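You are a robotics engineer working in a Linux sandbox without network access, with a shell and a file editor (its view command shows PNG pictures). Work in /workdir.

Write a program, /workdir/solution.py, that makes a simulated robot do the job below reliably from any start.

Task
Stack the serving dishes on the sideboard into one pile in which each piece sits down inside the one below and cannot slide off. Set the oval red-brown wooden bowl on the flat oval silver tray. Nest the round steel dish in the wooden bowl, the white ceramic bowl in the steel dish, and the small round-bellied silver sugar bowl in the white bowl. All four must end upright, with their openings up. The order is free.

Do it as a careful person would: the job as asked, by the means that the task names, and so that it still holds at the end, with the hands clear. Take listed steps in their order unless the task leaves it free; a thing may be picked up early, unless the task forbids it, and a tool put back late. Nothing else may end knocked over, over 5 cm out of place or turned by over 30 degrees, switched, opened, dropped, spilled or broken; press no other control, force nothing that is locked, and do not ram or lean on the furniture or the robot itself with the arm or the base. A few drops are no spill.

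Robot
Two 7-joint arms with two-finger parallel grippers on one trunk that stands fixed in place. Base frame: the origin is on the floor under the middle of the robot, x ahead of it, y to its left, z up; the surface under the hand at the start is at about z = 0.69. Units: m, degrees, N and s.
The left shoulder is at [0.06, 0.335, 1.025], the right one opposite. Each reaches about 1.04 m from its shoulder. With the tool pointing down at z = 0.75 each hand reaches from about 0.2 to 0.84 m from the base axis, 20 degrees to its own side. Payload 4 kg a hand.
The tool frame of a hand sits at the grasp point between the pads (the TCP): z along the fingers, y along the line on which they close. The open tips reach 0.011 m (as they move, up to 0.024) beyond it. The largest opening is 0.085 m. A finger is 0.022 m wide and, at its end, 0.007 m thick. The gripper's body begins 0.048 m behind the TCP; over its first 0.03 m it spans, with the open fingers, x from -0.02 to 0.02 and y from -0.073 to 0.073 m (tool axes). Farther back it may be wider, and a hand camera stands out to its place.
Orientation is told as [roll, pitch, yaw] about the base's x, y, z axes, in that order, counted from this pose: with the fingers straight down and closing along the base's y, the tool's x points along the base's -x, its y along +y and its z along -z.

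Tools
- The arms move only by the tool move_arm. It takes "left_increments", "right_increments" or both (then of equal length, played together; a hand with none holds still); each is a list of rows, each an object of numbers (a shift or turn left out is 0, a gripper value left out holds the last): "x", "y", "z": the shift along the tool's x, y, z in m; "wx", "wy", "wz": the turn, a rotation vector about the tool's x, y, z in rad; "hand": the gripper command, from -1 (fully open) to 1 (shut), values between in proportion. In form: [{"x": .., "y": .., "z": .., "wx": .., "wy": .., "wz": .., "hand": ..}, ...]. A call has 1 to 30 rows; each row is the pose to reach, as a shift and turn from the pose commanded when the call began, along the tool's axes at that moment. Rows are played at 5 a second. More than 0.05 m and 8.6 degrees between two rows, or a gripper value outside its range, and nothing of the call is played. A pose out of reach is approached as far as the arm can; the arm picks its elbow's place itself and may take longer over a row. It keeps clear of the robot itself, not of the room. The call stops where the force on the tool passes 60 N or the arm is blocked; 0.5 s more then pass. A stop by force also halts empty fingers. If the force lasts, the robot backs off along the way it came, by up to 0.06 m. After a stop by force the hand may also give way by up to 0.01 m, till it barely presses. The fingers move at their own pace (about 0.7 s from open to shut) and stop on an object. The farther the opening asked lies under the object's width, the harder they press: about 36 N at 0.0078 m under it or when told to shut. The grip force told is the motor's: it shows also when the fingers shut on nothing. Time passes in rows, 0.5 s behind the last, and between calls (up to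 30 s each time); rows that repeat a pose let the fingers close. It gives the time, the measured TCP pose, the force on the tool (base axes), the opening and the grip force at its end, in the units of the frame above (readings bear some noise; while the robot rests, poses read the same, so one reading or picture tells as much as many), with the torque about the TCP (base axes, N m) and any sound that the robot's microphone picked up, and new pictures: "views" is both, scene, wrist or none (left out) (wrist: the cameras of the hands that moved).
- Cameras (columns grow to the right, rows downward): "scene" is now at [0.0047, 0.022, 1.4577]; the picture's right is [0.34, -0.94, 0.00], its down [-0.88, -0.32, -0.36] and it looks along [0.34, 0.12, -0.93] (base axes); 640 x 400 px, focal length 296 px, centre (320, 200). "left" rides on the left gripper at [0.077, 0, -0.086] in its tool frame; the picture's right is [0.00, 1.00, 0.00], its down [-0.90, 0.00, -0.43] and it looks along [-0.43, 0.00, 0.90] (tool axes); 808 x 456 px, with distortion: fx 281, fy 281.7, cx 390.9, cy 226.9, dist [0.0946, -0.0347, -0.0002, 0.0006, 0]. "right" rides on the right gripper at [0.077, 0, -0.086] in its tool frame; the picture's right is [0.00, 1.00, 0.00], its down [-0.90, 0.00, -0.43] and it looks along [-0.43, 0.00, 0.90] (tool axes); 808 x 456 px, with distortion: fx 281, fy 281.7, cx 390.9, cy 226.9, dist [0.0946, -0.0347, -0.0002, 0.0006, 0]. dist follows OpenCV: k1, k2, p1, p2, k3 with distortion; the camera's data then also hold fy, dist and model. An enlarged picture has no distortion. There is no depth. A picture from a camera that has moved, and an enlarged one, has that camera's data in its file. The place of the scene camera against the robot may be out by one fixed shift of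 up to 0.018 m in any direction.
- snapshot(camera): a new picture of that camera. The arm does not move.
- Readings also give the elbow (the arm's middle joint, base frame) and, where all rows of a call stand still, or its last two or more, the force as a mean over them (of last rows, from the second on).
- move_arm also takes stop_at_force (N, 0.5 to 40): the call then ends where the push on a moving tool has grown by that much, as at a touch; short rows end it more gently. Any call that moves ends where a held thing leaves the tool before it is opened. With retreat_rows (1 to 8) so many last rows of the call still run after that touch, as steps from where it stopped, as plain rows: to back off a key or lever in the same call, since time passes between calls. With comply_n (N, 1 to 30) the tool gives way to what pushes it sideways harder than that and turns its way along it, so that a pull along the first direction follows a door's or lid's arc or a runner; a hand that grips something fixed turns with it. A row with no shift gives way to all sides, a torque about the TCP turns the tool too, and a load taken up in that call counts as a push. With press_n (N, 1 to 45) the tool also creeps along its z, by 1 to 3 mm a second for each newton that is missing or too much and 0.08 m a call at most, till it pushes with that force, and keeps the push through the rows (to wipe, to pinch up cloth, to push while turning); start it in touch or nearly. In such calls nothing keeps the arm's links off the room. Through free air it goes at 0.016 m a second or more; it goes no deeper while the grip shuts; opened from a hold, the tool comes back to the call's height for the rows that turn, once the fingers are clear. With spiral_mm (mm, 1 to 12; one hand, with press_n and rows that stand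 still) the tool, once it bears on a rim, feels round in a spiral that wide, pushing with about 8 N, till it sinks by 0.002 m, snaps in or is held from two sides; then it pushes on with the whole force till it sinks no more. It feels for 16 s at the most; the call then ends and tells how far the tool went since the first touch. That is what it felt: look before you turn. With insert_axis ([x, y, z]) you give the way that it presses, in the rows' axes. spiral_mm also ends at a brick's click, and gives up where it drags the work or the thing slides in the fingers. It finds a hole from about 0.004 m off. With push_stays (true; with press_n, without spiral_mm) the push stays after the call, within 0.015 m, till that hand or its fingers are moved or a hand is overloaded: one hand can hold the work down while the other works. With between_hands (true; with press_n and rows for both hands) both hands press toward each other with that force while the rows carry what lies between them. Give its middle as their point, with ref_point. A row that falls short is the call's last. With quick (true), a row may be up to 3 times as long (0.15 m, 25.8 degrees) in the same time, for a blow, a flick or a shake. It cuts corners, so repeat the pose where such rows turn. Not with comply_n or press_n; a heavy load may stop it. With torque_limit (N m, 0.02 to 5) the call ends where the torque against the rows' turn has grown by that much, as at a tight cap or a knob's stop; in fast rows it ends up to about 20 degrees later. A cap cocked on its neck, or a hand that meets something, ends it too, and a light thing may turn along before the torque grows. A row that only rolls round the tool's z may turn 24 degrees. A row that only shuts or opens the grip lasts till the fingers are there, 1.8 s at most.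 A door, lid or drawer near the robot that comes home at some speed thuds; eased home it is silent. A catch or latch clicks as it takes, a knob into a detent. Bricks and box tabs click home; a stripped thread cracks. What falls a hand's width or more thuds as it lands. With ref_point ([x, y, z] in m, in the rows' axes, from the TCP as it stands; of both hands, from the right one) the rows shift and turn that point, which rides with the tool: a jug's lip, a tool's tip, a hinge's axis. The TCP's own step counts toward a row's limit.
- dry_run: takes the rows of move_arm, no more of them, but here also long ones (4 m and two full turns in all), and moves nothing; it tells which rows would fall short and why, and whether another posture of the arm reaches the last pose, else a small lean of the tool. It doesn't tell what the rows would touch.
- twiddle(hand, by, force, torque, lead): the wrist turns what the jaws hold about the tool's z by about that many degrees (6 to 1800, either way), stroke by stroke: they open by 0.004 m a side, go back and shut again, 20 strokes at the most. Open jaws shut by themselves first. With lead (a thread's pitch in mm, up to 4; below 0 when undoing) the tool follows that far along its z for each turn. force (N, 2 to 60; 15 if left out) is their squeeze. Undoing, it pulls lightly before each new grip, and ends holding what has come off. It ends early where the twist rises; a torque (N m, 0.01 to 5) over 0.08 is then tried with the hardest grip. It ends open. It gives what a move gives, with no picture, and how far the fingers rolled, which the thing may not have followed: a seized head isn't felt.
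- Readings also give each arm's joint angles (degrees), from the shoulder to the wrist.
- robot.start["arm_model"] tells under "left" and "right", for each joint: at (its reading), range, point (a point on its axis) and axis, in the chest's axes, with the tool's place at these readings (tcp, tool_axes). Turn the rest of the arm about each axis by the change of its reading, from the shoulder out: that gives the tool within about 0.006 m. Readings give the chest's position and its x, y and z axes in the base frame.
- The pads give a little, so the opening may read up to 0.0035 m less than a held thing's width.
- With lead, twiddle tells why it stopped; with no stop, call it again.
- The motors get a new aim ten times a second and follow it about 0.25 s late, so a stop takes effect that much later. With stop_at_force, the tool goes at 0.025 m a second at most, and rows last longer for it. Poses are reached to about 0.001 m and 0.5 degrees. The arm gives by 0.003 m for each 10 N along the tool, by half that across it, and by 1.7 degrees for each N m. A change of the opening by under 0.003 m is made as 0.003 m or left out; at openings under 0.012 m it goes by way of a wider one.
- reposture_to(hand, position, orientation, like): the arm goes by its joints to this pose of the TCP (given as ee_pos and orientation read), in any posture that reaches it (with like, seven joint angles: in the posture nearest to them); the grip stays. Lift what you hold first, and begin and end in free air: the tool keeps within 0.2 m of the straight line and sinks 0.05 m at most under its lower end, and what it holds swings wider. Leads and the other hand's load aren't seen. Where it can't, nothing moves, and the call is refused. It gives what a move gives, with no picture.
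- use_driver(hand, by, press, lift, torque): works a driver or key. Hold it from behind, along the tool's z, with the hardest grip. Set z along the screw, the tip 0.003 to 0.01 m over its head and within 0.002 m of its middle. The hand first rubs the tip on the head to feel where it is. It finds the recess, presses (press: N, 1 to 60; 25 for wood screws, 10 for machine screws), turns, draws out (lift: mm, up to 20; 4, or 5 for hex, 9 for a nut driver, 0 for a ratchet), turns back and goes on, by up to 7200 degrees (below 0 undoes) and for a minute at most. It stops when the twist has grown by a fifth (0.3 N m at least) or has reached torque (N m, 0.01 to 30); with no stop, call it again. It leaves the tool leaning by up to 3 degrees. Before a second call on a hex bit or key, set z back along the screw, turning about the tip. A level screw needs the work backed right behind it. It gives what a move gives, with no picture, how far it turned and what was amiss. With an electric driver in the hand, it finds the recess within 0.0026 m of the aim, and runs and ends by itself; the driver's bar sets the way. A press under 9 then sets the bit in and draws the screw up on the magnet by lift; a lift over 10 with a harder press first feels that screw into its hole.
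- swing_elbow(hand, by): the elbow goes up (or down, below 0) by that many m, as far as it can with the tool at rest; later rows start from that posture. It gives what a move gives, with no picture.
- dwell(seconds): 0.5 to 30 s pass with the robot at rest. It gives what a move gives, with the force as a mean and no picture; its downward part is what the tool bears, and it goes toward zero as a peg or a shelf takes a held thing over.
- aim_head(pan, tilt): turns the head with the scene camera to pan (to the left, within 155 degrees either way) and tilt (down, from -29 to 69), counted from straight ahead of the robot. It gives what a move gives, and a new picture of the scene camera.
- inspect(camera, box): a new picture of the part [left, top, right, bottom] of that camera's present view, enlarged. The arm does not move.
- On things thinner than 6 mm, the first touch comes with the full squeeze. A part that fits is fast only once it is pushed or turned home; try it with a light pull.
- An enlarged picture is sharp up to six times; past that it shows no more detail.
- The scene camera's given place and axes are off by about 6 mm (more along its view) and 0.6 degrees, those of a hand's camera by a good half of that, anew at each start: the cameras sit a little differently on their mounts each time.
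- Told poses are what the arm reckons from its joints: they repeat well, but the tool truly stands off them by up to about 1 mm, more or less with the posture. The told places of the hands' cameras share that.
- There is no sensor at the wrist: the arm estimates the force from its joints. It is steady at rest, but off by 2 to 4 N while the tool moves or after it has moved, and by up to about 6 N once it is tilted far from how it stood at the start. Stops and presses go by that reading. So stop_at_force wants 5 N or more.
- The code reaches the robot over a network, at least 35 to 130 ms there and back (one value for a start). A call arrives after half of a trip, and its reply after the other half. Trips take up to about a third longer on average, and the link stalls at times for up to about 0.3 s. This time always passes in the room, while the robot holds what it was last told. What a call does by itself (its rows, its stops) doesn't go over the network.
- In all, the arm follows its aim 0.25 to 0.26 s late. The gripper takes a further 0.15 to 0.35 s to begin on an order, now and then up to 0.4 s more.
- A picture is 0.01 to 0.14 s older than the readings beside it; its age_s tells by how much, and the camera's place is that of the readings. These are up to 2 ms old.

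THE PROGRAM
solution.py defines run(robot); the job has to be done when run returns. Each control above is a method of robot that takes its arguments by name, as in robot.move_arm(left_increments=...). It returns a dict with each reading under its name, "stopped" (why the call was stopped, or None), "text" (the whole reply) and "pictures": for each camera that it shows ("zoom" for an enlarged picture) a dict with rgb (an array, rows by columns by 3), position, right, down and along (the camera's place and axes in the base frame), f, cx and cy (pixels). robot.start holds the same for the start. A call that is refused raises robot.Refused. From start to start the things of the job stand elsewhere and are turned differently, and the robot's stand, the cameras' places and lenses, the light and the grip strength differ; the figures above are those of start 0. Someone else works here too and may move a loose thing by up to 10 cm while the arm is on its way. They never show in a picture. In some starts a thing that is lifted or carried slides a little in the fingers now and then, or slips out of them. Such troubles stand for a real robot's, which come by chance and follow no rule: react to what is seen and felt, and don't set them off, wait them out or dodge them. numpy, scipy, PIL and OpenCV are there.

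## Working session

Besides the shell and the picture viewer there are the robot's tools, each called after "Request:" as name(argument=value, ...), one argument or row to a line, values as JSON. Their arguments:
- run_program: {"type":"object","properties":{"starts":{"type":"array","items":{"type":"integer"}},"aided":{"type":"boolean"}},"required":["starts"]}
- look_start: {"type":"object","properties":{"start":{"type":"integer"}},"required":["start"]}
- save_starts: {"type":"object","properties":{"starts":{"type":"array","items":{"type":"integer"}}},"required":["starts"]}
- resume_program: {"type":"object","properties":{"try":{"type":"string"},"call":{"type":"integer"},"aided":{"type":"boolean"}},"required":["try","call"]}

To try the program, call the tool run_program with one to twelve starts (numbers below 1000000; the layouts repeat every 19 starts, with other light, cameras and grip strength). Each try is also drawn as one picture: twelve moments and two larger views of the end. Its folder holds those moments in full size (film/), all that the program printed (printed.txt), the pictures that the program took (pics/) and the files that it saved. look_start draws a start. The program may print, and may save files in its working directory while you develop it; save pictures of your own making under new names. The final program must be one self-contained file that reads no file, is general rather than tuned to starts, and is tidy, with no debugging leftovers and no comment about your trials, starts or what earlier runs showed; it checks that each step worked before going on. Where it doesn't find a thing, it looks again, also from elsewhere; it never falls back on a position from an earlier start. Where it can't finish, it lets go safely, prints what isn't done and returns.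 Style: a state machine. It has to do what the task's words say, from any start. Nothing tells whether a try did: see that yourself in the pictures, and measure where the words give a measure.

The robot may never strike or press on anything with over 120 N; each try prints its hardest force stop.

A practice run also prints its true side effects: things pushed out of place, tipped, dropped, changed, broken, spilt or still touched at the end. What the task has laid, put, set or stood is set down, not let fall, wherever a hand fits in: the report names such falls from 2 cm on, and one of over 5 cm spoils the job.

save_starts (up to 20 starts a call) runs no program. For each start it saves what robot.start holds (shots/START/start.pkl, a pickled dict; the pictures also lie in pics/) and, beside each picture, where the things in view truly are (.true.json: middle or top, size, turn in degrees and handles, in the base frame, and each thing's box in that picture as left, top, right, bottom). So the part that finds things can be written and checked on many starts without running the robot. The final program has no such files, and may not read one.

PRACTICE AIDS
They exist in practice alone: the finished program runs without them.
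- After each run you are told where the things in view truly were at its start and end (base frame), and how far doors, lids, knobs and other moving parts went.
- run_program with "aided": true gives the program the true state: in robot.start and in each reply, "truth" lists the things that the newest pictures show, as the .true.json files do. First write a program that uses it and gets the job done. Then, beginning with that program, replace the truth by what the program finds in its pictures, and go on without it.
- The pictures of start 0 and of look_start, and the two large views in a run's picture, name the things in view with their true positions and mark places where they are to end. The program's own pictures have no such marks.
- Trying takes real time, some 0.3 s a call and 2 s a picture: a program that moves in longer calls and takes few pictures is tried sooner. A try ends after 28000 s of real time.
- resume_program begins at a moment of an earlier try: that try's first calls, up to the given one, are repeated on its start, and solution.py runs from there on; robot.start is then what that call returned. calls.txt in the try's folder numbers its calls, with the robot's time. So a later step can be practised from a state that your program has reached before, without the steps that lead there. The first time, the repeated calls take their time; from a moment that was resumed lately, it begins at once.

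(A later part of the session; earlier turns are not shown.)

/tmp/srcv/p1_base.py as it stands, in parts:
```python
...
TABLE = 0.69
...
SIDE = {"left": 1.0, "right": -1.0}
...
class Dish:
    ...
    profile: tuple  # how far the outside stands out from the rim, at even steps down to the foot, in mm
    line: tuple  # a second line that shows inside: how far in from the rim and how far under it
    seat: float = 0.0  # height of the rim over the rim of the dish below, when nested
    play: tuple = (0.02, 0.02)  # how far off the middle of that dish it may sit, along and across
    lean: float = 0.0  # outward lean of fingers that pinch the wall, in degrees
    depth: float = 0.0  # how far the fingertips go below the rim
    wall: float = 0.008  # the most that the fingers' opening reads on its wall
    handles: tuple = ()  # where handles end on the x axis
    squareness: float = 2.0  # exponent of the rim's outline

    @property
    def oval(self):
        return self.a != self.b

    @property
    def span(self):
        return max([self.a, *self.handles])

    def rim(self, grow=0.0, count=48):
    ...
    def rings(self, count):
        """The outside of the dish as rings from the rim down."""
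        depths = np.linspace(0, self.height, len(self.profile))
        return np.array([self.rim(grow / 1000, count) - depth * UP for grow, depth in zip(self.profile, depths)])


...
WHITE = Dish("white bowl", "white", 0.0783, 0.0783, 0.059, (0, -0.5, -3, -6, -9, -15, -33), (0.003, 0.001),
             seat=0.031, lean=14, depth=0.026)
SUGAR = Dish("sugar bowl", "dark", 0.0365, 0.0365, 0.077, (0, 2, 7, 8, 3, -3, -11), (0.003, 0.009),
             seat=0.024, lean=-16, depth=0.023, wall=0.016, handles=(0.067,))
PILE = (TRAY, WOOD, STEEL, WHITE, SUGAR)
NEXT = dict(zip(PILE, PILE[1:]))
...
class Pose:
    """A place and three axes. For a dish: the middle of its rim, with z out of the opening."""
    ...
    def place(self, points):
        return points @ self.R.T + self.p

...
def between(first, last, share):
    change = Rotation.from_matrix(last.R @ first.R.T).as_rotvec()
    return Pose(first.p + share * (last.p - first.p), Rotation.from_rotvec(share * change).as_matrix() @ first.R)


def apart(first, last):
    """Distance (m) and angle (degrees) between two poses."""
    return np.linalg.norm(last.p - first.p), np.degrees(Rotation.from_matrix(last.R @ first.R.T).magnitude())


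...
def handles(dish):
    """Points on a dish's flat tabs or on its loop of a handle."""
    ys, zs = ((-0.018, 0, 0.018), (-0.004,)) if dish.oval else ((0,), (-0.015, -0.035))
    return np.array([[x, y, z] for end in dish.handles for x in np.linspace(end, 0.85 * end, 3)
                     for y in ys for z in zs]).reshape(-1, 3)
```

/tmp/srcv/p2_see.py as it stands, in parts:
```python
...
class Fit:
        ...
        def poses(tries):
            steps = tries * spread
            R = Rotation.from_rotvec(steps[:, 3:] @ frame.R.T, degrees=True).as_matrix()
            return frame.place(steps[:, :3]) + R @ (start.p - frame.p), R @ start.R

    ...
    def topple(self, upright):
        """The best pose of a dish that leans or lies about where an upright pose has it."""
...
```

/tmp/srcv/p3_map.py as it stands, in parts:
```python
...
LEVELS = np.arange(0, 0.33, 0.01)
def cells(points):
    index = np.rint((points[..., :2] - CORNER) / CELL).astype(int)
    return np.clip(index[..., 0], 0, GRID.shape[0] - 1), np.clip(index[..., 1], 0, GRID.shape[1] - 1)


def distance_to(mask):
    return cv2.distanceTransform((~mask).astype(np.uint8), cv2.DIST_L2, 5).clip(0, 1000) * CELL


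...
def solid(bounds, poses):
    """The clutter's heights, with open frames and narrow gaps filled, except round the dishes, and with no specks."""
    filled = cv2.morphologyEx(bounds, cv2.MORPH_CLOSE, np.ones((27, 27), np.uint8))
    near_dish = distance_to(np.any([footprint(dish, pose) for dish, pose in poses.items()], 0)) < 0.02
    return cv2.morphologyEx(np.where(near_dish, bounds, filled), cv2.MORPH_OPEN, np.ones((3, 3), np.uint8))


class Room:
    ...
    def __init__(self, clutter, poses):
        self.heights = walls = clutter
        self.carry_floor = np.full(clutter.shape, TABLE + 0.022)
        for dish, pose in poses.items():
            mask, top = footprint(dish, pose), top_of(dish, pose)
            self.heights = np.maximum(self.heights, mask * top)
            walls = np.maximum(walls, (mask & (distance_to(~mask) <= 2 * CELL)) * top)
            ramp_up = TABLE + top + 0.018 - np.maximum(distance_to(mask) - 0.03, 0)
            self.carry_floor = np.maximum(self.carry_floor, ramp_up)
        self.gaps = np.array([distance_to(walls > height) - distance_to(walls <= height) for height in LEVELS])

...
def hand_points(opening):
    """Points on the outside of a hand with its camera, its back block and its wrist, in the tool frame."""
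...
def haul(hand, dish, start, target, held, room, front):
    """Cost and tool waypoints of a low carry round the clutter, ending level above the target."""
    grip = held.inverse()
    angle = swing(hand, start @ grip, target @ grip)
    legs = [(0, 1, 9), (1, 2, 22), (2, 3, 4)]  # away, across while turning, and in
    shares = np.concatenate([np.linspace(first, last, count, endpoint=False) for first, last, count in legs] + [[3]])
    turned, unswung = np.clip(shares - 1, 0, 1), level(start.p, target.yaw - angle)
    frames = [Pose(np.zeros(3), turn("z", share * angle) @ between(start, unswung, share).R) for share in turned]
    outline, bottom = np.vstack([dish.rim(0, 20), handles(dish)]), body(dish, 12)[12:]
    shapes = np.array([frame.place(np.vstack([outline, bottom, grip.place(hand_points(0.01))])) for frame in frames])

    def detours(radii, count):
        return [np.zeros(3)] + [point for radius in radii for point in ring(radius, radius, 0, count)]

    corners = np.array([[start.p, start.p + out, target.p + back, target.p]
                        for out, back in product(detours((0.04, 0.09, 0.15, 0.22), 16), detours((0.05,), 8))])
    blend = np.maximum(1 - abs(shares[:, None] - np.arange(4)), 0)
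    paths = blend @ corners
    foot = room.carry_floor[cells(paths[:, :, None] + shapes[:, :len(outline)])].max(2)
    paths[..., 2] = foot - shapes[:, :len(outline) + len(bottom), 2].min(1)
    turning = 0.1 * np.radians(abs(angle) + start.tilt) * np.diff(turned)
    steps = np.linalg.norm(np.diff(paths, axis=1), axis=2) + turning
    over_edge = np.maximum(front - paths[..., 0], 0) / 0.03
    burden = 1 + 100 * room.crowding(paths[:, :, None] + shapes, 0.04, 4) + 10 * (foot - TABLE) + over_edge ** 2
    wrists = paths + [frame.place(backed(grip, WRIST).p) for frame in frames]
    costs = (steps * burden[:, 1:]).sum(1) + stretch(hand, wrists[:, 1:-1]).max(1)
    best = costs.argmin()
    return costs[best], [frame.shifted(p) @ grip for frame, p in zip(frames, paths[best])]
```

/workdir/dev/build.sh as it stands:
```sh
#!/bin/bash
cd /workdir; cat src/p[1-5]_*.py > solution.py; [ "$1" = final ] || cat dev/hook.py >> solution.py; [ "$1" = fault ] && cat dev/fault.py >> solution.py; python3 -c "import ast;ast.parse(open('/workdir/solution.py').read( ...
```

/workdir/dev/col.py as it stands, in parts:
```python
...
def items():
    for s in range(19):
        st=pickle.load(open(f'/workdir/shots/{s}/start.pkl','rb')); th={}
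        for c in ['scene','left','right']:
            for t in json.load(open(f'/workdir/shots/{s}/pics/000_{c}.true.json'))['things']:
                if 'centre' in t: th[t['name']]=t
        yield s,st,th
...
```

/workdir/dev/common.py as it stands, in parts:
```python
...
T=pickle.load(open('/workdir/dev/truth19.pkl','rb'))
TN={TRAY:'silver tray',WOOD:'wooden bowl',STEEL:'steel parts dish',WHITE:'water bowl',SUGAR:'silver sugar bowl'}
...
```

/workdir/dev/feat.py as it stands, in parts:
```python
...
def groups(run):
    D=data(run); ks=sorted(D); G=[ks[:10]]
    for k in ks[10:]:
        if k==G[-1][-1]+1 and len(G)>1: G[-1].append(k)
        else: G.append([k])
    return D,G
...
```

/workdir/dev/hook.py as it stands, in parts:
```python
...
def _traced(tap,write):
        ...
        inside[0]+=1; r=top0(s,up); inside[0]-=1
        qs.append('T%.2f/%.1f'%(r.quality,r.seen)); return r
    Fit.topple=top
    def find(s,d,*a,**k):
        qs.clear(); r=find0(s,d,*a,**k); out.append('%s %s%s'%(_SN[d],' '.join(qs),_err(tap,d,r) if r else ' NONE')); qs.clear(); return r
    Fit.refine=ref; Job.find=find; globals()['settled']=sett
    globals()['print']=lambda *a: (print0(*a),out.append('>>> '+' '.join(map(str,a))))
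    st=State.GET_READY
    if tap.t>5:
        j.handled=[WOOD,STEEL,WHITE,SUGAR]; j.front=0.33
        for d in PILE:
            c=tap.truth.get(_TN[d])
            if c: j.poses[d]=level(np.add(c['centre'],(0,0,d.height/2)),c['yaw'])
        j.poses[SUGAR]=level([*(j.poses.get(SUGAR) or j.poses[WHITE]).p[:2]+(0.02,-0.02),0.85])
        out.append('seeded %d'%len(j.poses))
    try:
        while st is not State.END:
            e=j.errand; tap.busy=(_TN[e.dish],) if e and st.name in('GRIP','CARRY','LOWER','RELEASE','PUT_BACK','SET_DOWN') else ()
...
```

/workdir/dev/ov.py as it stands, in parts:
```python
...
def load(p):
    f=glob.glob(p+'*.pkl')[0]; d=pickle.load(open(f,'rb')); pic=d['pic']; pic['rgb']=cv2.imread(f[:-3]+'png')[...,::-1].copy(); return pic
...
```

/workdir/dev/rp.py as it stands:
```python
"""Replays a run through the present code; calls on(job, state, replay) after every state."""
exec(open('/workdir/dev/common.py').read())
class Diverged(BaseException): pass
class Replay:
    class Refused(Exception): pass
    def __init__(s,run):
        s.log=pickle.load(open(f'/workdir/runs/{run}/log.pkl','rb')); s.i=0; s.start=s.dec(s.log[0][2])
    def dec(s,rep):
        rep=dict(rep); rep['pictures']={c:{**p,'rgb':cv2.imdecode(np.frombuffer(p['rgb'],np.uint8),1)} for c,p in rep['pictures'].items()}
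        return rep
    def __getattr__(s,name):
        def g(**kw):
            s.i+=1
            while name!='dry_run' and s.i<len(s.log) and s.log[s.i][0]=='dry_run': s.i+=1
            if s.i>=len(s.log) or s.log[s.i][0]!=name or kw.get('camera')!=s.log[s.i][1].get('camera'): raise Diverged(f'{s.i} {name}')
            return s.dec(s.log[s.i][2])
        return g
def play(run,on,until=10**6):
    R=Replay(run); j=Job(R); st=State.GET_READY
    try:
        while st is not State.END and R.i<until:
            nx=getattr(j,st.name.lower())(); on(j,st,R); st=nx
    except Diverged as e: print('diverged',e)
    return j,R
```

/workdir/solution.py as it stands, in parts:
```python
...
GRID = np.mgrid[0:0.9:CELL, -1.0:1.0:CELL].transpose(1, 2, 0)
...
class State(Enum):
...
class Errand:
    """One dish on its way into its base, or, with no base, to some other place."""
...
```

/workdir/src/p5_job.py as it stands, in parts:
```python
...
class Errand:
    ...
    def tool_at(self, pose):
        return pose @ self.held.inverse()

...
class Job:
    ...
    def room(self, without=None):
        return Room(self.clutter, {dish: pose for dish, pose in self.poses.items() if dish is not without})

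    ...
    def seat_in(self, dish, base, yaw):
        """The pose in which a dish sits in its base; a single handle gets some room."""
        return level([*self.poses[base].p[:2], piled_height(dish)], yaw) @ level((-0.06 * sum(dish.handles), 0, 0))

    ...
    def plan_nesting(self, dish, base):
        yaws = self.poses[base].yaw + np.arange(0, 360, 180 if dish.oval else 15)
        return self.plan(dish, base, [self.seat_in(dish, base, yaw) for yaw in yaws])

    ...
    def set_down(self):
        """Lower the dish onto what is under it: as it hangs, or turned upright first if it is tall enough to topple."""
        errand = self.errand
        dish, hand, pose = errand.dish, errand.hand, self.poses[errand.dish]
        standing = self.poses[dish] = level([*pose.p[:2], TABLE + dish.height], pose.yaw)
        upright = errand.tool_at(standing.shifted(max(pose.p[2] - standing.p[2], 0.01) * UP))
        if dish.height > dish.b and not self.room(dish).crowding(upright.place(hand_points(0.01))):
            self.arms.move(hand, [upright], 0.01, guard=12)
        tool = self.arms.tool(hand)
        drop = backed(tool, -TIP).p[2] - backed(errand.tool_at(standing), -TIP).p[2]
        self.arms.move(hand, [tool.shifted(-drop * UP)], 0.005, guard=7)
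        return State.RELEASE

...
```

View /workdir/dev/out.png

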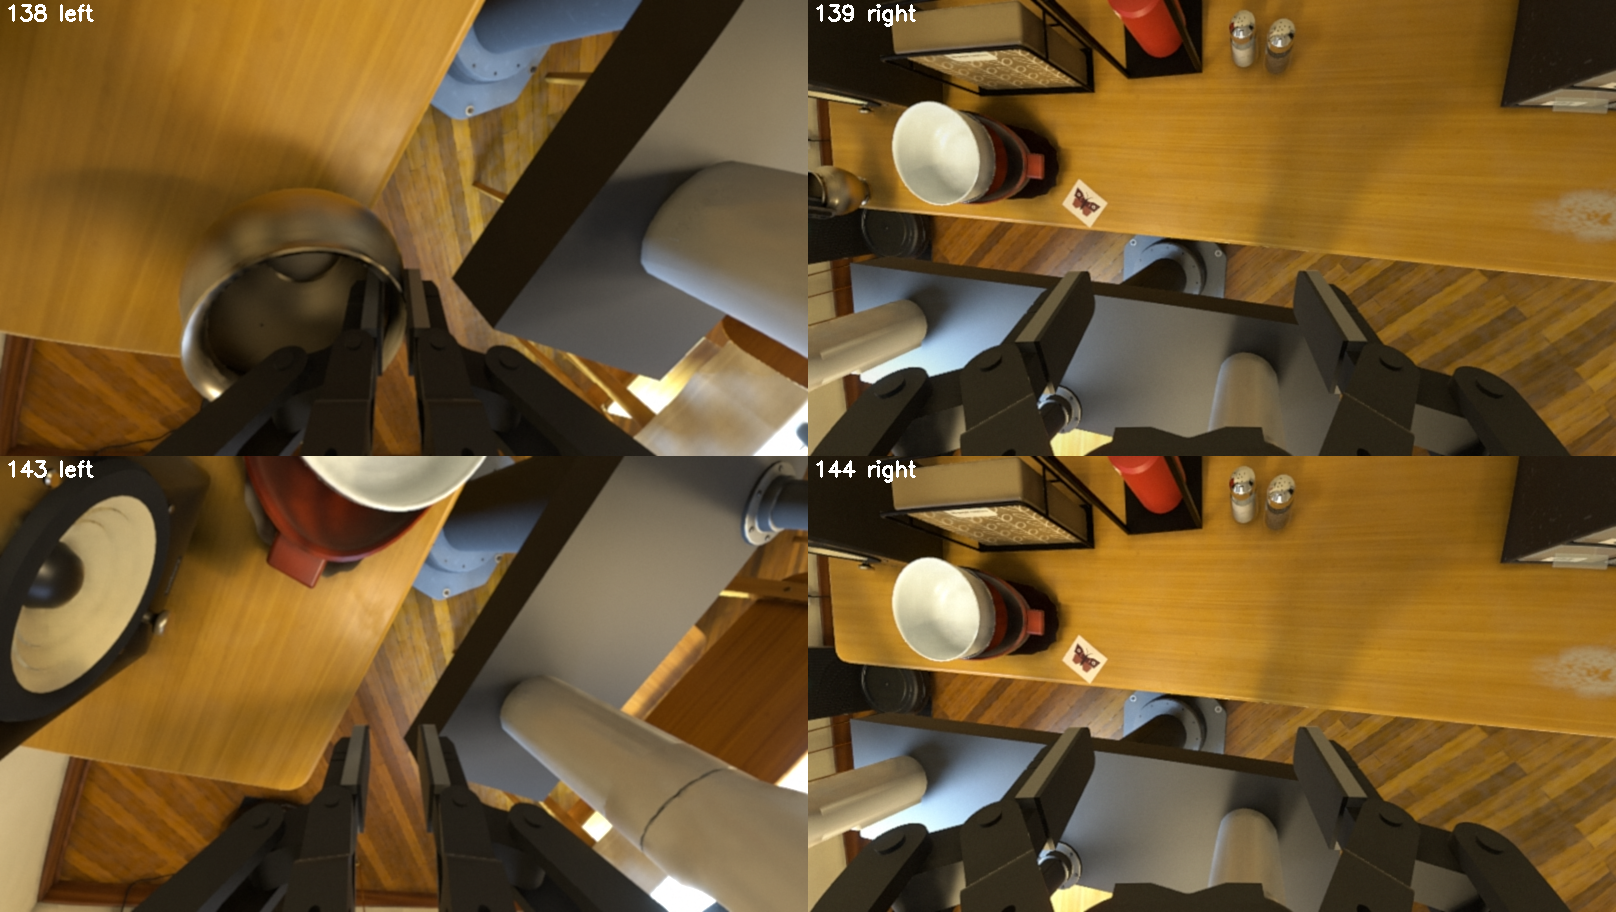

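```bash
cd /workdir && cat dev/t41.py dev/t42.py dev/t43.py dev/mkmaps.py; ls data/map_* | wc -l; ls data/map_* | tr '\n' ' '
```

```text
import sys
src=sys.argv[1]
exec(open('/workdir/dev/common.py').read().replace('/workdir/src/','/workdir/%s/'%src))
def gap(room,pts):
    h=pts[...,2]-TABLE-0.004; layer=np.clip(h//LEVELS[1],0,len(LEVELS)-1).astype(int)
    return min(room.gaps[(layer,*cells(pts))].min()*1000,99)
class Rb:
    start={h+k:v for h in SIDE for k,v in (('_ee_pos',[0.42,0.3*SIDE[h],1.1]),('_orientation',[0,0,127*SIDE[h]]))}
n=[0]; h0=haul
def haul(*a): n[0]+=1; return h0(*a)
for f in sorted(glob.glob('/workdir/data/map_*.pkl'),reverse=True)[int(sys.argv[2])::2]:
    k=int(f.split('start')[1][:-4])%19
    s=pickle.load(open(f,'rb')); j=Job(Rb); j.clutter=s['clutter']; j.front=s['front']; j.poses={d:Pose(*s['poses'][TN[d]]) for d in PILE}; j.clutter=solid(j.clutter,j.poses) if 'solid' in globals() else j.clutter
    j.stand_by=j.straighten=lambda *a:None; j.arms.can_reach=lambda *a:True
    out=[]; t0=time.time(); n[0]=0
    for base,d in NEXT.items():
        e=j.plan_nesting(d,base); room=j.room(d)
        pk,pl=e.tool_at(e.origin),e.tool_at(e.target); az=lambda t,p: np.degrees(np.arctan2(*(t.p-p.p)[1::-1]))
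        c,route=h0(e.hand,d,e.origin,e.target,e.held,room,j.front)
        dense=[t for t in paced(route[0],route,0.008) if apart(t,route[0])[0]>0.025]
        shape=e.held.place(np.vstack([d.rings(60).reshape(-1,3),handles(d)]))
        g=[gap(room,np.array([t.place(x) for t in ts])) for x,ts in ((hand_points(ENTRY_OPENING),[pk,backed(pk,.06)]),(hand_points(0.01),dense),(shape,dense))]
        st=stretch(e.hand,np.array([backed(t,WRIST).p for t in route])).max()
        ln=sum(apart(a@e.held,b@e.held)[0] for a,b in zip(route,route[1:]))
        out.append('%s%4.0f g%3.0f%3.0f%3.0f s%.0f l%.1f'%(e.hand[0],az(pk,e.origin),*g,st,ln))
        j.poses[d]=e.target
    print('%2d'%k,' | '.join(out),'%d %.0fs'%(n[0],time.time()-t0),flush=True)
import sys
exec(open('/workdir/dev/common.py').read())
class Rb:
    start={h+k:v for h in SIDE for k,v in (('_ee_pos',[0.42,0.3*SIDE[h],1.1]),('_orientation',[0,0,127*SIDE[h]]))}
ims=[]
for arg in sys.argv[1:]:
    run,which=arg.split(':')
    s=pickle.load(open('/workdir/data/map_%s.pkl'%run,'rb')); j=Job(Rb); j.clutter=s['clutter']; j.front=s['front']; j.poses={d:Pose(*s['poses'][TN[d]]) for d in PILE}; j.clutter=solid(j.clutter,j.poses) if 'solid' in globals() else j.clutter
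    j.stand_by=j.straighten=lambda *a:None; j.arms.can_reach=lambda *a:True
    for base,d in list(NEXT.items())[:int(which)]:
        e=j.plan_nesting(d,base); room=j.room(d); j.poses[d]=e.target
    c,route=haul(e.hand,d,e.origin,e.target,e.held,room,j.front)
    im=cv2.applyColorMap((room.heights/0.33*255).astype(np.uint8),cv2.COLORMAP_JET)[30:150,50:290]
    im=cv2.resize(im,None,fx=3,fy=3,interpolation=cv2.INTER_NEAREST)
    def px(p): return (int(((p[1]+1)/CELL-50+.5)*3),int((p[0]/CELL-30+.5)*3))
    dense=[t for t in paced(route[0],route,0.008) if apart(t,route[0])[0]>0.025]
    shape=np.vstack([e.held.place(np.vstack([d.rings(60).reshape(-1,3),handles(d)])),hand_points(0.01)])
    for t in route:
        for p in (t@e.held).place(d.rim(0,60)): cv2.circle(im,px(p),0,(255,255,255),-1)
        cv2.circle(im,px(t.p),1,(0,255,255),-1)
    pts=np.array([t.place(shape) for t in dense]); h=pts[...,2]-TABLE-0.004; layer=np.clip(h//LEVELS[1],0,len(LEVELS)-1).astype(int); g=room.gaps[(layer,*cells(pts))]
    for p in pts[g<0]: cv2.circle(im,px(p),4,(255,0,255),1)
    cv2.putText(im,'%s cost %.1f'%(arg,c),(5,15),0,0.5,(255,255,255)); ims.append(im[...,::-1])
save(ims,'a',2)
import sys
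src=sys.argv[1]
exec(open('/workdir/dev/common.py').read().replace('/workdir/src/','/workdir/%s/'%src))
class Rb:
    start={h+k:v for h in SIDE for k,v in (('_ee_pos',[0.42,0.3*SIDE[h],1.1]),('_orientation',[0,0,127*SIDE[h]]))}
res=[]
for f in sorted(glob.glob('/workdir/data/map_*.pkl'),reverse=True):
    k=int(f.split('start')[1][:-4])%19
    tr=T[k] if isinstance(T[k],dict) else {t['name']:t for t in T[k]}
    pep=np.array(tr['top left small parts cabinet drawer']['centre'][:2])+(-0.007,0.344)
    s=pickle.load(open(f,'rb')); j=Job(Rb); j.clutter=s['clutter']; j.front=s['front']; j.poses={d:Pose(*s['poses'][TN[d]]) for d in PILE}
    if 'solid' in globals(): j.clutter=solid(j.clutter,j.poses)
    j.stand_by=j.straighten=lambda *a:None; j.arms.can_reach=lambda *a:True
    for base,d in list(NEXT.items())[:2]: j.poses[d]=j.seat_in(d,base,j.poses[base].yaw)
    d=WHITE; e=j.plan_nesting(d,STEEL); room=j.room(d)
    c,route=haul(e.hand,d,e.origin,e.target,e.held,room,j.front)
    dense=paced(route[0],route,0.005)
    shape=np.vstack([e.held.place(d.rings(90).reshape(-1,3)),hand_points(0.01)])
    P=np.array([t.place(shape) for t in dense])
    g=min(np.where(P[...,2]<0.785,np.linalg.norm(P[...,:2]-q,axis=-1),9).min() for q in (pep,pep+(0.012,0.05)))-0.018
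    res.append((round(g*1000),k))
print(src,sorted(res))
import sys
src=sys.argv[2] if len(sys.argv)>2 else 'src_030'
exec(open('/workdir/dev/rp.py').read().replace("exec(open('/workdir/dev/common.py').read())","exec(open('/workdir/dev/common.py').read().replace('/workdir/src/','/workdir/%s/'))"%src))
snaps=[]
def on(j,st,R):
    if st.name=='SWEEP':
        snaps.append(dict(clutter=getattr(j,"bounds",j.clutter).copy(),poses={TN[d]:(p.p,p.R) for d,p in j.poses.items()},front=j.front)); raise Diverged('ok')
play(sys.argv[1],on)
pickle.dump(snaps[0],open('/workdir/data/map_%s.pkl'%sys.argv[1],'wb'))
40
data/map_018_start39.pkl data/map_018_start41.pkl data/map_018_start42.pkl data/map_018_start43.pkl data/map_018_start44.pkl data/map_018_start45.pkl data/map_018_start46.pkl data/map_018_start48.pkl data/map_019_start31.pkl data/map_019_start42.pkl data/map_019_start50.pkl data/map_019_start51.pkl data/map_019_start52.pkl data/map_019_start53.pkl data/map_019_start54.pkl data/map_019_start55.pkl data/map_028_start56.pkl data/map_028_start57.pkl data/map_028_start58.pkl data/map_028_start59.pkl data/map_028_start60.pkl data/map_028_start61.pkl data/map_028_start62.pkl data/map_028_start63.pkl data/map_030_start64.pkl data/map_030_start65.pkl data/map_030_start66.pkl data/map_030_start67.pkl data/map_030_start68.pkl data/map_030_start69.pkl data/map_030_start70.pkl data/map_030_start71.pkl data/map_031_start72.pkl data/map_031_start73.pkl data/map_031_start77.pkl data/map_031_start78.pkl data/map_031_start80.pkl data/map_031_start85.pkl data/map_031_start86.pkl data/map_031_start88.pkl 
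```

```bash
cd /workdir && cp -r src src_033 && python - <<'EOF'
p='src/p1_base.py'; s=open(p).read()
s=s.replace("""    squareness: float = 2.0  # exponent of the rim's outline
""","""    squareness: float = 2.0  # exponent of the rim's outline
    roll: float = 0.0  # how far it may roll if it topples
""")
s=s.replace("wall=0.016, handles=(0.067,))","wall=0.016, handles=(0.067,), roll=0.08)")
open(p,'w').write(s)
p='src/p3_map.py'; s=open(p).read()
s=s.replace("over_edge = np.maximum(front - paths[..., 0], 0) / 0.03","over_edge = np.maximum(front + dish.roll - paths[..., 0], 0) / 0.03")
s=s.replace("np.maximum(distance_to(mask) - 0.03, 0)","2 * np.maximum(distance_to(mask) - 0.03, 0)")
open(p,'w').write(s)
p='src/p5_job.py'; s=open(p).read()
s=s.replace("if dish.height > dish.b and not","if dish.roll and not").replace("or turned upright first if it is tall enough to topple.","or turned upright first if it could roll away.")
open(p,'w').write(s)
EOF
cat > dev/t53.py <<'EOF'
import sys
exec(open('/workdir/dev/common.py').read())
def gap(room,pts):
    h=pts[...,2]-TABLE-0.004; layer=np.clip(h//LEVELS[1],0,len(LEVELS)-1).astype(int)
    return min(room.gaps[(layer,*cells(pts))].min()*1000,99)
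class Rb:
    start={h+k:v for h in SIDE for k,v in (('_ee_pos',[0.42,0.3*SIDE[h],1.1]),('_orientation',[0,0,127*SIDE[h]]))}
seen=set(); ims=[]; tot=[]
for f in sorted(glob.glob('/workdir/data/map_*.pkl'),reverse=True):
    k=int(f.split('start')[1][:-4])%19
    if k in seen: continue
    seen.add(k)
    tr=T[k] if isinstance(T[k],dict) else {t['name']:t for t in T[k]}
    cab=np.array(tr['top left small parts cabinet drawer']['centre'][:2]); edge=cab[0]-0.299; knob=cab+(-0.104,1.074)
    s=pickle.load(open(f,'rb')); j=Job(Rb); j.clutter=s['clutter']; j.front=s['front']; j.poses={d:Pose(*s['poses'][TN[d]]) for d in PILE}; j.clutter=solid(j.clutter,j.poses)
    j.stand_by=j.straighten=lambda *a:None; j.arms.can_reach=lambda *a:True
    for base,d in list(NEXT.items())[:3]: j.poses[d]=j.seat_in(d,base,j.poses[base].yaw)
    d=SUGAR; e=j.plan_nesting(d,WHITE); room=j.room(d)
    c,route=haul(e.hand,d,e.origin,e.target,e.held,room,j.front)
    dense=[route[0]]
    for a,b in zip(route,route[1:]):
        n=int(apart(a@e.held,b@e.held)[0]/0.003)+1; dense+=[between(a,b,(i+1)/n) for i in range(n)]
    P=np.array([(t@e.held).p for t in dense]); ds=np.r_[0,np.linalg.norm(np.diff(P,axis=0),axis=1)]
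    out=np.linalg.norm((P-e.target.p)[:,:2],axis=1)>0.05
    h=P[:,2]-SUGAR.height-TABLE; de=P[:,0]-edge
    risk=np.exp(-np.maximum(de-0.03,0)/(0.01+0.5*h))*out
    shape=e.held.place(np.vstack([d.rings(60).reshape(-1,3),handles(d)]))
    g=[gap(room,np.array([t.place(x) for t in dense[8:]])) for x in (hand_points(0.01),shape)]
    A=np.array([t.place(np.vstack([shape,hand_points(0.01)])) for t in dense]).reshape(-1,3)
    spk=np.where((abs(A[:,1]-(knob[1]-0.035))<0.1)&(A[:,2]<0.97),knob[0]-0.01-A[:,0],1).min()
    az=lambda t,p: np.degrees(np.arctan2(*(t.p-p.p)[1::-1]))
    print('%2d %s az%4.0f from %.0f to %.0f front %.0f | len %.2f mean edge %.0f mean h %.0f risk %.2f expo %.3f gaps %3.0f %3.0f speaker %.0f'%(k,e.hand[0],az(e.tool_at(e.origin),e.origin),de[0]*1e3,de[-1]*1e3,(j.front-edge)*1e3,ds.sum(),np.average(de,weights=ds*out)*1e3,np.average(h,weights=ds*out)*1e3,np.average(risk,weights=ds),(risk*ds).sum(),*g,spk*1e3),flush=True)
    tot.append((np.average(risk,weights=ds),(risk*ds).sum(),ds.sum()))
print(np.mean(tot,0))
EOF
(SRC=/workdir/src_033 python dev/t53.py > /tmp/a.txt &  python dev/t53.py > /tmp/b.txt; wait); sort -n /tmp/a.txt; echo; sort -n /tmp/b.txt
```

```text
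 0 l az 135 from 116 to 125 front 65 | len 0.25 mean edge 117 mean h 102 risk 0.19 expo 0.046 gaps  31  42 speaker 16
[0.26017396 0.07801479 0.30756981]
 1 l az-150 from 47 to 119 front 47 | len 0.33 mean edge 79 mean h 84 risk 0.32 expo 0.108 gaps  40  44 speaker 22
 2 l az 162 from 94 to 100 front 75 | len 0.27 mean edge 97 mean h 98 risk 0.26 expo 0.069 gaps  50  40 speaker 18
 3 l az-177 from 91 to 117 front 79 | len 0.34 mean edge 101 mean h 82 risk 0.20 expo 0.067 gaps  45  35 speaker 15
 4 l az-123 from 75 to 125 front 75 | len 0.25 mean edge 77 mean h 105 risk 0.37 expo 0.093 gaps  25  55 speaker 17
 5 l az-171 from 80 to 122 front 80 | len 0.28 mean edge 88 mean h 101 risk 0.31 expo 0.089 gaps  50  62 speaker 32
 6 l az 132 from 121 to 123 front 110 | len 0.25 mean edge 122 mean h 107 risk 0.19 expo 0.047 gaps  35  45 speaker 10
 7 l az 177 from 137 to 121 front 107 | len 0.41 mean edge 112 mean h 76 risk 0.16 expo 0.067 gaps  36  45 speaker 0
 8 l az 147 from 123 to 120 front 89 | len 0.33 mean edge 113 mean h 94 risk 0.19 expo 0.063 gaps  36  45 speaker 8
 9 l az-174 from 126 to 118 front 76 | len 0.41 mean edge 103 mean h 70 risk 0.17 expo 0.068 gaps  38  32 speaker 1
10 l az-168 from 96 to 123 front 96 | len 0.27 mean edge 100 mean h 100 risk 0.25 expo 0.066 gaps  40  46 speaker 20
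11 l az 114 from 69 to 71 front 58 | len 0.22 mean edge 70 mean h 106 risk 0.41 expo 0.090 gaps  43  55 speaker 22
12 l az-144 from 77 to 62 front 64 | len 0.37 mean edge 73 mean h 81 risk 0.35 expo 0.128 gaps  40  70 speaker 20
13 l az 114 from 135 to 127 front 109 | len 0.38 mean edge 112 mean h 74 risk 0.15 expo 0.059 gaps  30  44 speaker 10
14 l az 177 from 95 to 118 front 76 | len 0.27 mean edge 104 mean h 98 risk 0.23 expo 0.063 gaps  44  43 speaker 22
15 l az 165 from 83 to 119 front 83 | len 0.34 mean edge 100 mean h 83 risk 0.21 expo 0.069 gaps  40  46 speaker 18
16 l az -66 from 125 to 124 front 97 | len 0.29 mean edge 102 mean h 96 risk 0.24 expo 0.067 gaps  30  47 speaker -4
17 l az 144 from 63 to 118 front 63 | len 0.25 mean edge 77 mean h 102 risk 0.37 expo 0.094 gaps  55  46 speaker 30
18 l az-177 from 58 to 86 front 58 | len 0.33 mean edge 69 mean h 84 risk 0.38 expo 0.127 gaps  78  42 speaker 39

 0 l az 135 from 116 to 125 front 65 | len 0.26 mean edge 117 mean h 97 risk 0.18 expo 0.047 gaps  30  40 speaker 15
[0.16926473 0.05606499 0.34036629]
 1 l az 180 from 47 to 119 front 47 | len 0.36 mean edge 103 mean h 79 risk 0.19 expo 0.069 gaps  40  40 speaker 18
 2 l az 162 from 94 to 100 front 75 | len 0.30 mean edge 105 mean h 89 risk 0.20 expo 0.062 gaps  40  30 speaker 10
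 3 l az 168 from 91 to 117 front 79 | len 0.36 mean edge 117 mean h 76 risk 0.14 expo 0.051 gaps  33  30 speaker 9
 4 l az 117 from 75 to 125 front 75 | len 0.26 mean edge 107 mean h 100 risk 0.22 expo 0.058 gaps  30  43 speaker 10
 5 l az 144 from 80 to 122 front 80 | len 0.34 mean edge 117 mean h 89 risk 0.17 expo 0.056 gaps  30  40 speaker 11
 6 l az 147 from 121 to 123 front 110 | len 0.28 mean edge 135 mean h 106 risk 0.15 expo 0.043 gaps  27  35 speaker -13
 7 l az 147 from 137 to 121 front 107 | len 0.42 mean edge 122 mean h 73 risk 0.13 expo 0.054 gaps  30  40 speaker 8
 8 l az 132 from 123 to 120 front 89 | len 0.34 mean edge 123 mean h 88 risk 0.15 expo 0.052 gaps  30  40 speaker 8
 9 l az-174 from 126 to 118 front 76 | len 0.43 mean edge 107 mean h 66 risk 0.14 expo 0.062 gaps  36  30 speaker 6
10 l az-168 from 96 to 123 front 96 | len 0.29 mean edge 108 mean h 93 risk 0.20 expo 0.059 gaps  30  41 speaker 10
11 l az 114 from 69 to 71 front 58 | len 0.27 mean edge 103 mean h 102 risk 0.24 expo 0.065 gaps  40  46 speaker 20
12 l az 141 from 77 to 62 front 64 | len 0.47 mean edge 113 mean h 71 risk 0.14 expo 0.068 gaps  35  37 speaker 12
13 l az 114 from 135 to 127 front 109 | len 0.39 mean edge 123 mean h 71 risk 0.12 expo 0.046 gaps  20  35 speaker 3
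14 l az 132 from 95 to 118 front 76 | len 0.32 mean edge 118 mean h 89 risk 0.16 expo 0.051 gaps  25  35 speaker 8
15 l az 150 from 83 to 119 front 83 | len 0.39 mean edge 119 mean h 72 risk 0.13 expo 0.049 gaps  30  40 speaker 7
16 l az 129 from 125 to 124 front 97 | len 0.28 mean edge 117 mean h 98 risk 0.18 expo 0.052 gaps  30  40 speaker 5
17 l az 174 from 63 to 118 front 63 | len 0.30 mean edge 105 mean h 92 risk 0.22 expo 0.065 gaps  35  35 speaker 18
18 l az 153 from 58 to 86 front 58 | len 0.39 mean edge 113 mean h 76 risk 0.15 expo 0.057 gaps  35  30 speaker 4
```

```bash
cd /workdir && sed -i "s#exec(open('/workdir/dev/common.py').read().replace('/workdir/src/','/workdir/%s/'%src))#import os; os.environ['SRC']='/workdir/'+src; exec(open('/workdir/dev/common.py').read())#" dev/t41.py dev/t43.py && (timeout 550 python dev/t41.py src 0 > /tmp/a.txt & timeout 550 python dev/t41.py src 1 > /tmp/b.txt; wait); sort -n /tmp/a.txt /tmp/b.txt
```

```text
 0 r-166 g 99 99 40 s0 l0.4 | r -90 g 81 25 40 s0 l0.7 | r-135 g 25 35 22 s0 l0.8 | l 135 g 25 30 40 s0 l0.3 37 8s
 1 r 148 g 99 99 35 s1 l0.3 | r -90 g 25 22 40 s0 l0.7 | r 135 g 70 33 18 s1 l0.8 | l 180 g 90 40 40 s0 l0.4 48 11s
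 1 r 149 g 99 99 35 s1 l0.3 | r -90 g 25 25 40 s0 l0.7 | r 120 g 33 11 10 s0 l0.9 | l 180 g 85 30 40 s0 l0.4 45 9s
 1 r 149 g 99 99 35 s1 l0.3 | r -90 g 25 25 40 s0 l0.7 | r 135 g 30 25 10 s1 l0.8 | l 180 g 87 30 40 s0 l0.4 46 11s
 2 r 138 g 99 86 14 s4 l0.5 | r-105 g 21 25 37 s0 l0.8 | r-150 g 20 25 18 s1 l0.9 | l 162 g 48 40 30 s0 l0.3 59 13s
 2 r 139 g 99 99 29 s4 l0.5 | r-105 g 18 25 36 s0 l0.8 | r-150 g 20 25 -5 s4 l0.9 | l 147 g 48 38 30 s0 l0.3 61 13s
 3 r 128 g 99 99 38 s0 l0.3 | r -90 g 25 29 40 s0 l0.7 | r 105 g 40 29 18 s0 l0.8 | l 168 g 54 33 30 s0 l0.4 55 12s
 3 r 130 g 99 99 38 s0 l0.3 | r -90 g 25 25 35 s0 l0.7 | r 105 g 37 25 16 s0 l0.8 | l 141 g 54 30 35 s0 l0.4 57 13s
 4 r 149 g 99 99 35 s0 l0.4 | r -90 g 49 20 40 s0 l0.6 | r-150 g 20 25 21 s3 l0.8 | l 117 g 60 27 40 s0 l0.3 39 9s
 4 r 149 g 99 99 35 s0 l0.4 | r -90 g 49 25 40 s0 l0.6 | r-150 g 20 25 18 s3 l0.8 | l 117 g 65 29 41 s0 l0.3 41 9s
 4 r 149 g 99 99 35 s0 l0.4 | r -90 g 53 25 40 s0 l0.6 | r-150 g 20 25 18 s3 l0.8 | l 117 g 60 29 42 s0 l0.3 37 8s
 4 r 149 g 99 99 35 s0 l0.4 | r -90 g 53 25 40 s0 l0.6 | r-150 g 20 30 21 s3 l0.8 | l 117 g 65 30 43 s0 l0.3 39 9s
 5 l-159 g 99 99 38 s0 l0.3 | r -90 g 57 25 45 s0 l0.6 | r 120 g 39 54 27 s0 l0.8 | l 144 g 60 30 40 s0 l0.3 55 12s
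 5 l-159 g 99 99 39 s0 l0.3 | r -90 g 61 25 40 s0 l0.6 | r-150 g 27 51 29 s0 l0.8 | l 144 g 60 30 40 s0 l0.3 54 11s
 6 r 170 g 99 99 40 s0 l0.4 | r-105 g 20 25 27 s1 l0.8 | r-150 g 15 25 22 s2 l0.8 | l 132 g 21 29 38 s0 l0.3 33 8s
 6 r 171 g 99 99 35 s0 l0.4 | r-105 g 40 22 25 s1 l0.8 | r-150 g 15 36 20 s3 l0.8 | l 147 g 20 27 36 s0 l0.3 40 9s
 7 r 133 g 99 99 39 s3 l0.4 | r   0 g 20 25 40 s0 l0.8 | r 120 g 25 11 10 s1 l0.8 | l 147 g 56 30 40 s0 l0.4 65 14s
 7 r 133 g 99 99 40 s4 l0.4 | r   0 g 20 21 45 s0 l0.8 | r 120 g 20 10 11 s1 l0.9 | l 147 g 58 29 40 s0 l0.4 65 15s
 8 l  62 g  5 60 30 s1 l0.6 | r-120 g 38 25 33 s0 l0.9 | r 105 g 31 27 15 s0 l0.8 | l 147 g 21 30 35 s0 l0.3 43 10s
 8 l  63 g 42 65 30 s1 l0.6 | r  45 g 30 25 36 s0 l0.9 | r 105 g 36 25 14 s0 l0.8 | l 132 g 25 30 40 s0 l0.3 46 10s
 9 r  18 g 10 30 25 s1 l0.8 | l 120 g 99 25 35 s0 l0.7 | r 120 g 10 22 20 s5 l0.9 | l 171 g 29 40 27 s0 l0.4 70 15s
 9 r  19 g 16 25 25 s1 l0.8 | l 120 g 99 25 40 s0 l0.7 | r 120 g  7 22 18 s4 l0.9 | l-174 g 51 36 30 s0 l0.4 71 15s
10 r 148 g 99 99 37 s1 l0.3 | r-105 g 18 22 40 s0 l0.8 | r 135 g 15 15 18 s2 l0.9 | l-168 g 25 30 42 s0 l0.3 45 11s
10 r 148 g 99 99 38 s1 l0.3 | r  15 g 29 22 30 s0 l0.8 | r 135 g 39 55 18 s2 l0.9 | l-171 g 30 26 40 s0 l0.3 44 10s
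10 r 149 g 99 99 35 s1 l0.3 | r  15 g 30 21 29 s0 l0.8 | r-165 g 35 40 14 s2 l0.9 | l-171 g 30 26 41 s0 l0.3 45 10s
11 r 133 g 99 99 33 s0 l0.5 | r -90 g 62 40 45 s0 l0.8 | r 135 g 65 14 10 s3 l1.0 | l 114 g 71 40 46 s0 l0.3 31 8s
12 r 157 g 99 99 65 s2 l0.3 | r  30 g 43 32 45 s0 l0.7 | r 135 g 35 11 20 s1 l0.8 | l 174 g 60 30 30 s0 l0.4 43 10s
12 r 158 g 99 99 65 s2 l0.3 | r  30 g 44 32 41 s0 l0.7 | r 120 g 20 21 18 s1 l0.8 | l 144 g 65 35 43 s0 l0.5 45 10s
12 r 158 g 99 99 65 s2 l0.4 | r  30 g 43 42 42 s0 l0.7 | r-165 g 15 22 21 s4 l0.9 | l 141 g 65 35 41 s0 l0.5 47 11s
12 r 160 g 99 99 65 s3 l0.3 | r  30 g 40 33 45 s0 l0.7 | r 120 g 25 25 18 s2 l0.9 | l-171 g 50 27 30 s0 l0.4 43 10s
13 r 129 g 99 99 36 s0 l0.3 | r -90 g 43 25 35 s0 l0.7 | r 105 g 15 35 21 s0 l0.7 | l 114 g 36 25 40 s0 l0.4 55 12s
13 r 130 g 99 99 35 s0 l0.3 | r -90 g 43 25 40 s0 l0.7 | r 120 g 25 55 21 s0 l0.7 | l 114 g 42 20 35 s0 l0.4 59 13s
14 r 141 g 99 99 35 s2 l0.4 | r -90 g 48 25 40 s0 l0.7 | r-150 g 43 46 25 s2 l0.8 | l 150 g 40 35 40 s0 l0.3 47 10s
14 r 142 g 99 99 37 s2 l0.4 | r -90 g 48 25 40 s0 l0.7 | r 105 g 25 25 35 s0 l0.8 | l 132 g 45 30 35 s0 l0.3 48 10s
15 r 129 g 99 99 36 s0 l0.3 | r -90 g 39 29 40 s0 l0.7 | r 120 g 35 38 18 s0 l0.8 | l 165 g 69 35 45 s0 l0.4 50 10s
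15 r 129 g 99 99 38 s0 l0.3 | r -90 g 36 25 41 s0 l0.7 | r 120 g 36 40 14 s0 l0.8 | l 150 g 65 30 40 s0 l0.4 52 11s
16 r-155 g 99 99 40 s0 l0.3 | r -90 g 36 25 40 s0 l0.7 | r 150 g 70 90 20 s0 l0.8 | l 129 g 15 30 40 s0 l0.3 41 9s
16 r-178 g 99 99 33 s1 l0.3 | r -90 g 39 25 40 s0 l0.7 | r 150 g 75 95 25 s0 l0.8 | l -63 g 15 20 40 s0 l0.3 39 9s
17 l 180 g 99 99 35 s1 l0.5 | r-120 g 21 25 30 s0 l0.7 | r 120 g 55 60 14 s0 l0.8 | l 174 g 71 35 35 s0 l0.3 55 11s
18 r-167 g 99 99 35 s4 l0.4 | r -30 g 49 32 40 s0 l0.7 | r  45 g 25 27 18 s0 l0.9 | l 153 g 99 35 30 s0 l0.4 77 15s
```

```bash
cd /workdir && (timeout 550 python dev/t41.py src_033 0 > /tmp/c.txt & timeout 550 python dev/t41.py src_033 1 > /tmp/d.txt; wait); python - <<'EOF'
import re,numpy as np
def load(fs):
    rows=[]
    for f in fs:
        for l in open(f):
            rows.append([int(l[:2])]+[int(x) for m in re.finditer(r'g(...)(...)(...) s',l) for x in m.groups()])
    return np.array(rows)
A=load(['/tmp/c.txt','/tmp/d.txt']); B=load(['/tmp/a.txt','/tmp/b.txt'])
print('old min',A[:,1:].min(0),'p10',np.percentile(A[:,1:],10,axis=0)); print('new min',B[:,1:].min(0),'p10',np.percentile(B[:,1:],10,axis=0))
for a,b in zip(A,B):
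    if ((b<a-3)&(b<16))[1:].any(): print(a,b)
EOF
grep "^ 2" /tmp/c.txt /tmp/d.txt
```

```text
old min [ 5 25 14 18 20 15  7 10 -5 15 25 30] p10 [93.3 83.9 29.5 20.  22.  34.8 15.  13.7 10.9 21.9 30.  37.7]
new min [ 5 25 14 18 20 25  7 10 -5 15 20 27] p10 [93.3 83.9 29.9 20.  22.  30.  15.  13.7 10.  21.  26.  30. ]
[11 99 99 35 62 40 46 65 14 14 44 44 55] [11 99 99 33 62 40 45 65 14 10 71 40 46]
/tmp/c.txt: 2 r 138 g 99 86 14 s3 l0.5 | r-105 g 21 25 37 s0 l0.8 | r-150 g 20 25 18 s1 l0.9 | l 162 g 48 50 40 s0 l0.3 54 12s
/tmp/c.txt: 2 r 139 g 99 86 14 s2 l0.5 | r-105 g 18 25 36 s0 l0.8 | r-150 g 20 25 -5 s4 l0.9 | l 162 g 43 50 35 s0 l0.3 57 12s
```

```bash
cd /workdir && python dev/t42.py 028_start59:3 031_start78:3 031_start77:4 030_start69:4; grep -n "def save" -A6 dev/common.py
```

```text
43:def save(ims,name='a',cols=2):
44-    from PIL import Image
45-    ims=list(ims); ims+=[ims[0]*0]*(-len(ims)%cols)
46-    Image.fromarray(np.vstack([np.hstack(ims[i:i+cols]) for i in range(0,len(ims),cols)])).save(f'/workdir/dev/{name}.png')
```

View /workdir/dev/a.png

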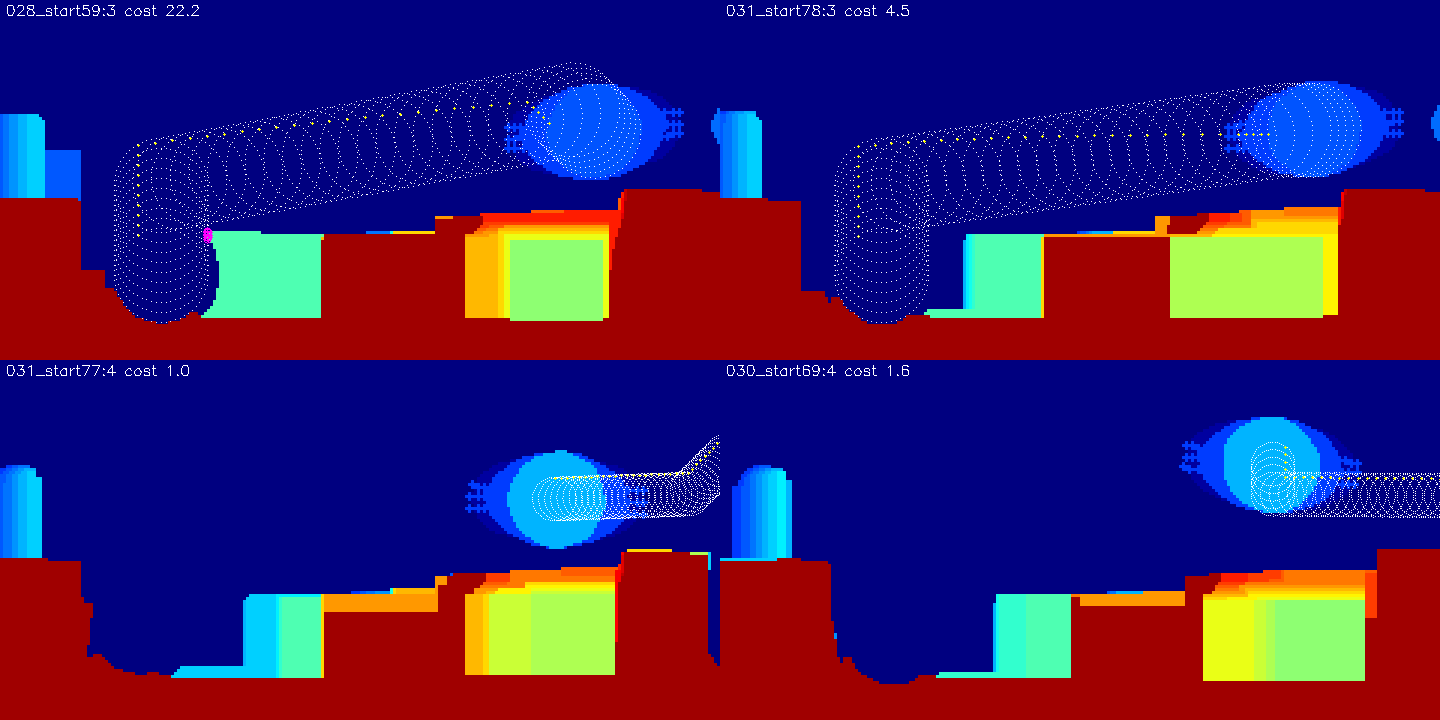

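```bash
cd /workdir && sed -n 138,142p runs/032_start96/calls.txt | cut -c1-150; cat > dev/t54.py <<'EOF'
import sys,zlib,base64
exec(open('/workdir/dev/rp.py').read())
j,R=play(sys.argv[1],lambda *a:None,int(sys.argv[2])); print(R.i)
P=lambda p:(p.p.tolist(),p.R.tolist()); e=j.errand
st=dict(mounts={h:m.tolist() for h,m in j.mounts.items()},poses={d.name:P(p) for d,p in j.poses.items()},bounds=np.rint(j.bounds*100).astype(np.uint8).tobytes(),front=float(j.front),
  e=(e.dish.name,e.base and e.base.name,e.hand,P(e.pinched),P(e.origin),P(e.target),P(e.lodged),P(e.held)),handled=[d.name for d in j.handled])
open('/workdir/dev/seed.py','w').write('''
import zlib,base64
_S=_pk.loads(zlib.decompress(base64.b64decode(%r)))
def _seed(j):
    D={d.name:d for d in PILE}; D[None]=None; P=lambda t:Pose(np.array(t[0]),np.array(t[1])); e=_S['e']
    j.mounts={h:np.array(m) for h,m in _S['mounts'].items()}; j.poses={D[n]:P(p) for n,p in _S['poses'].items()}; j.front=_S['front']
    j.bounds=(np.frombuffer(_S['bounds'],np.uint8).reshape(GRID.shape[:2])/100).astype(np.float32); j.clutter=solid(j.bounds,j.poses)
    j.errand=Errand(D[e[0]],D[e[1]],e[2],P(e[3]),P(e[4]),P(e[5])); j.errand.lodged,j.errand.held=P(e[6]),P(e[7]); j.handled=[D[n] for n in _S['handled']]
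'''%base64.b64encode(zlib.compress(pickle.dumps(st))))
EOF
SRC=/workdir/src_032 python dev/t54.py 032_start96 139 && python - <<'EOF'
p='/workdir/dev/hook.py'; s=open(p).read()
if '_seed' not in s:
    s=s.replace("    if tap.t>5:\n","    if '_seed' in globals(): _seed(j); st=State.CARRY\n    elif tap.t>5:\n"); open(p,'w').write(s)
EOF
dev/build.sh && cat dev/seed.py >> solution.py
```

```text
138 307.9 s snapshot
139 310.8 s move_arm
140 310.9 s snapshot
141 311.1 s snapshot
142 315.5 s move_arm
139
1406 solution.py
```

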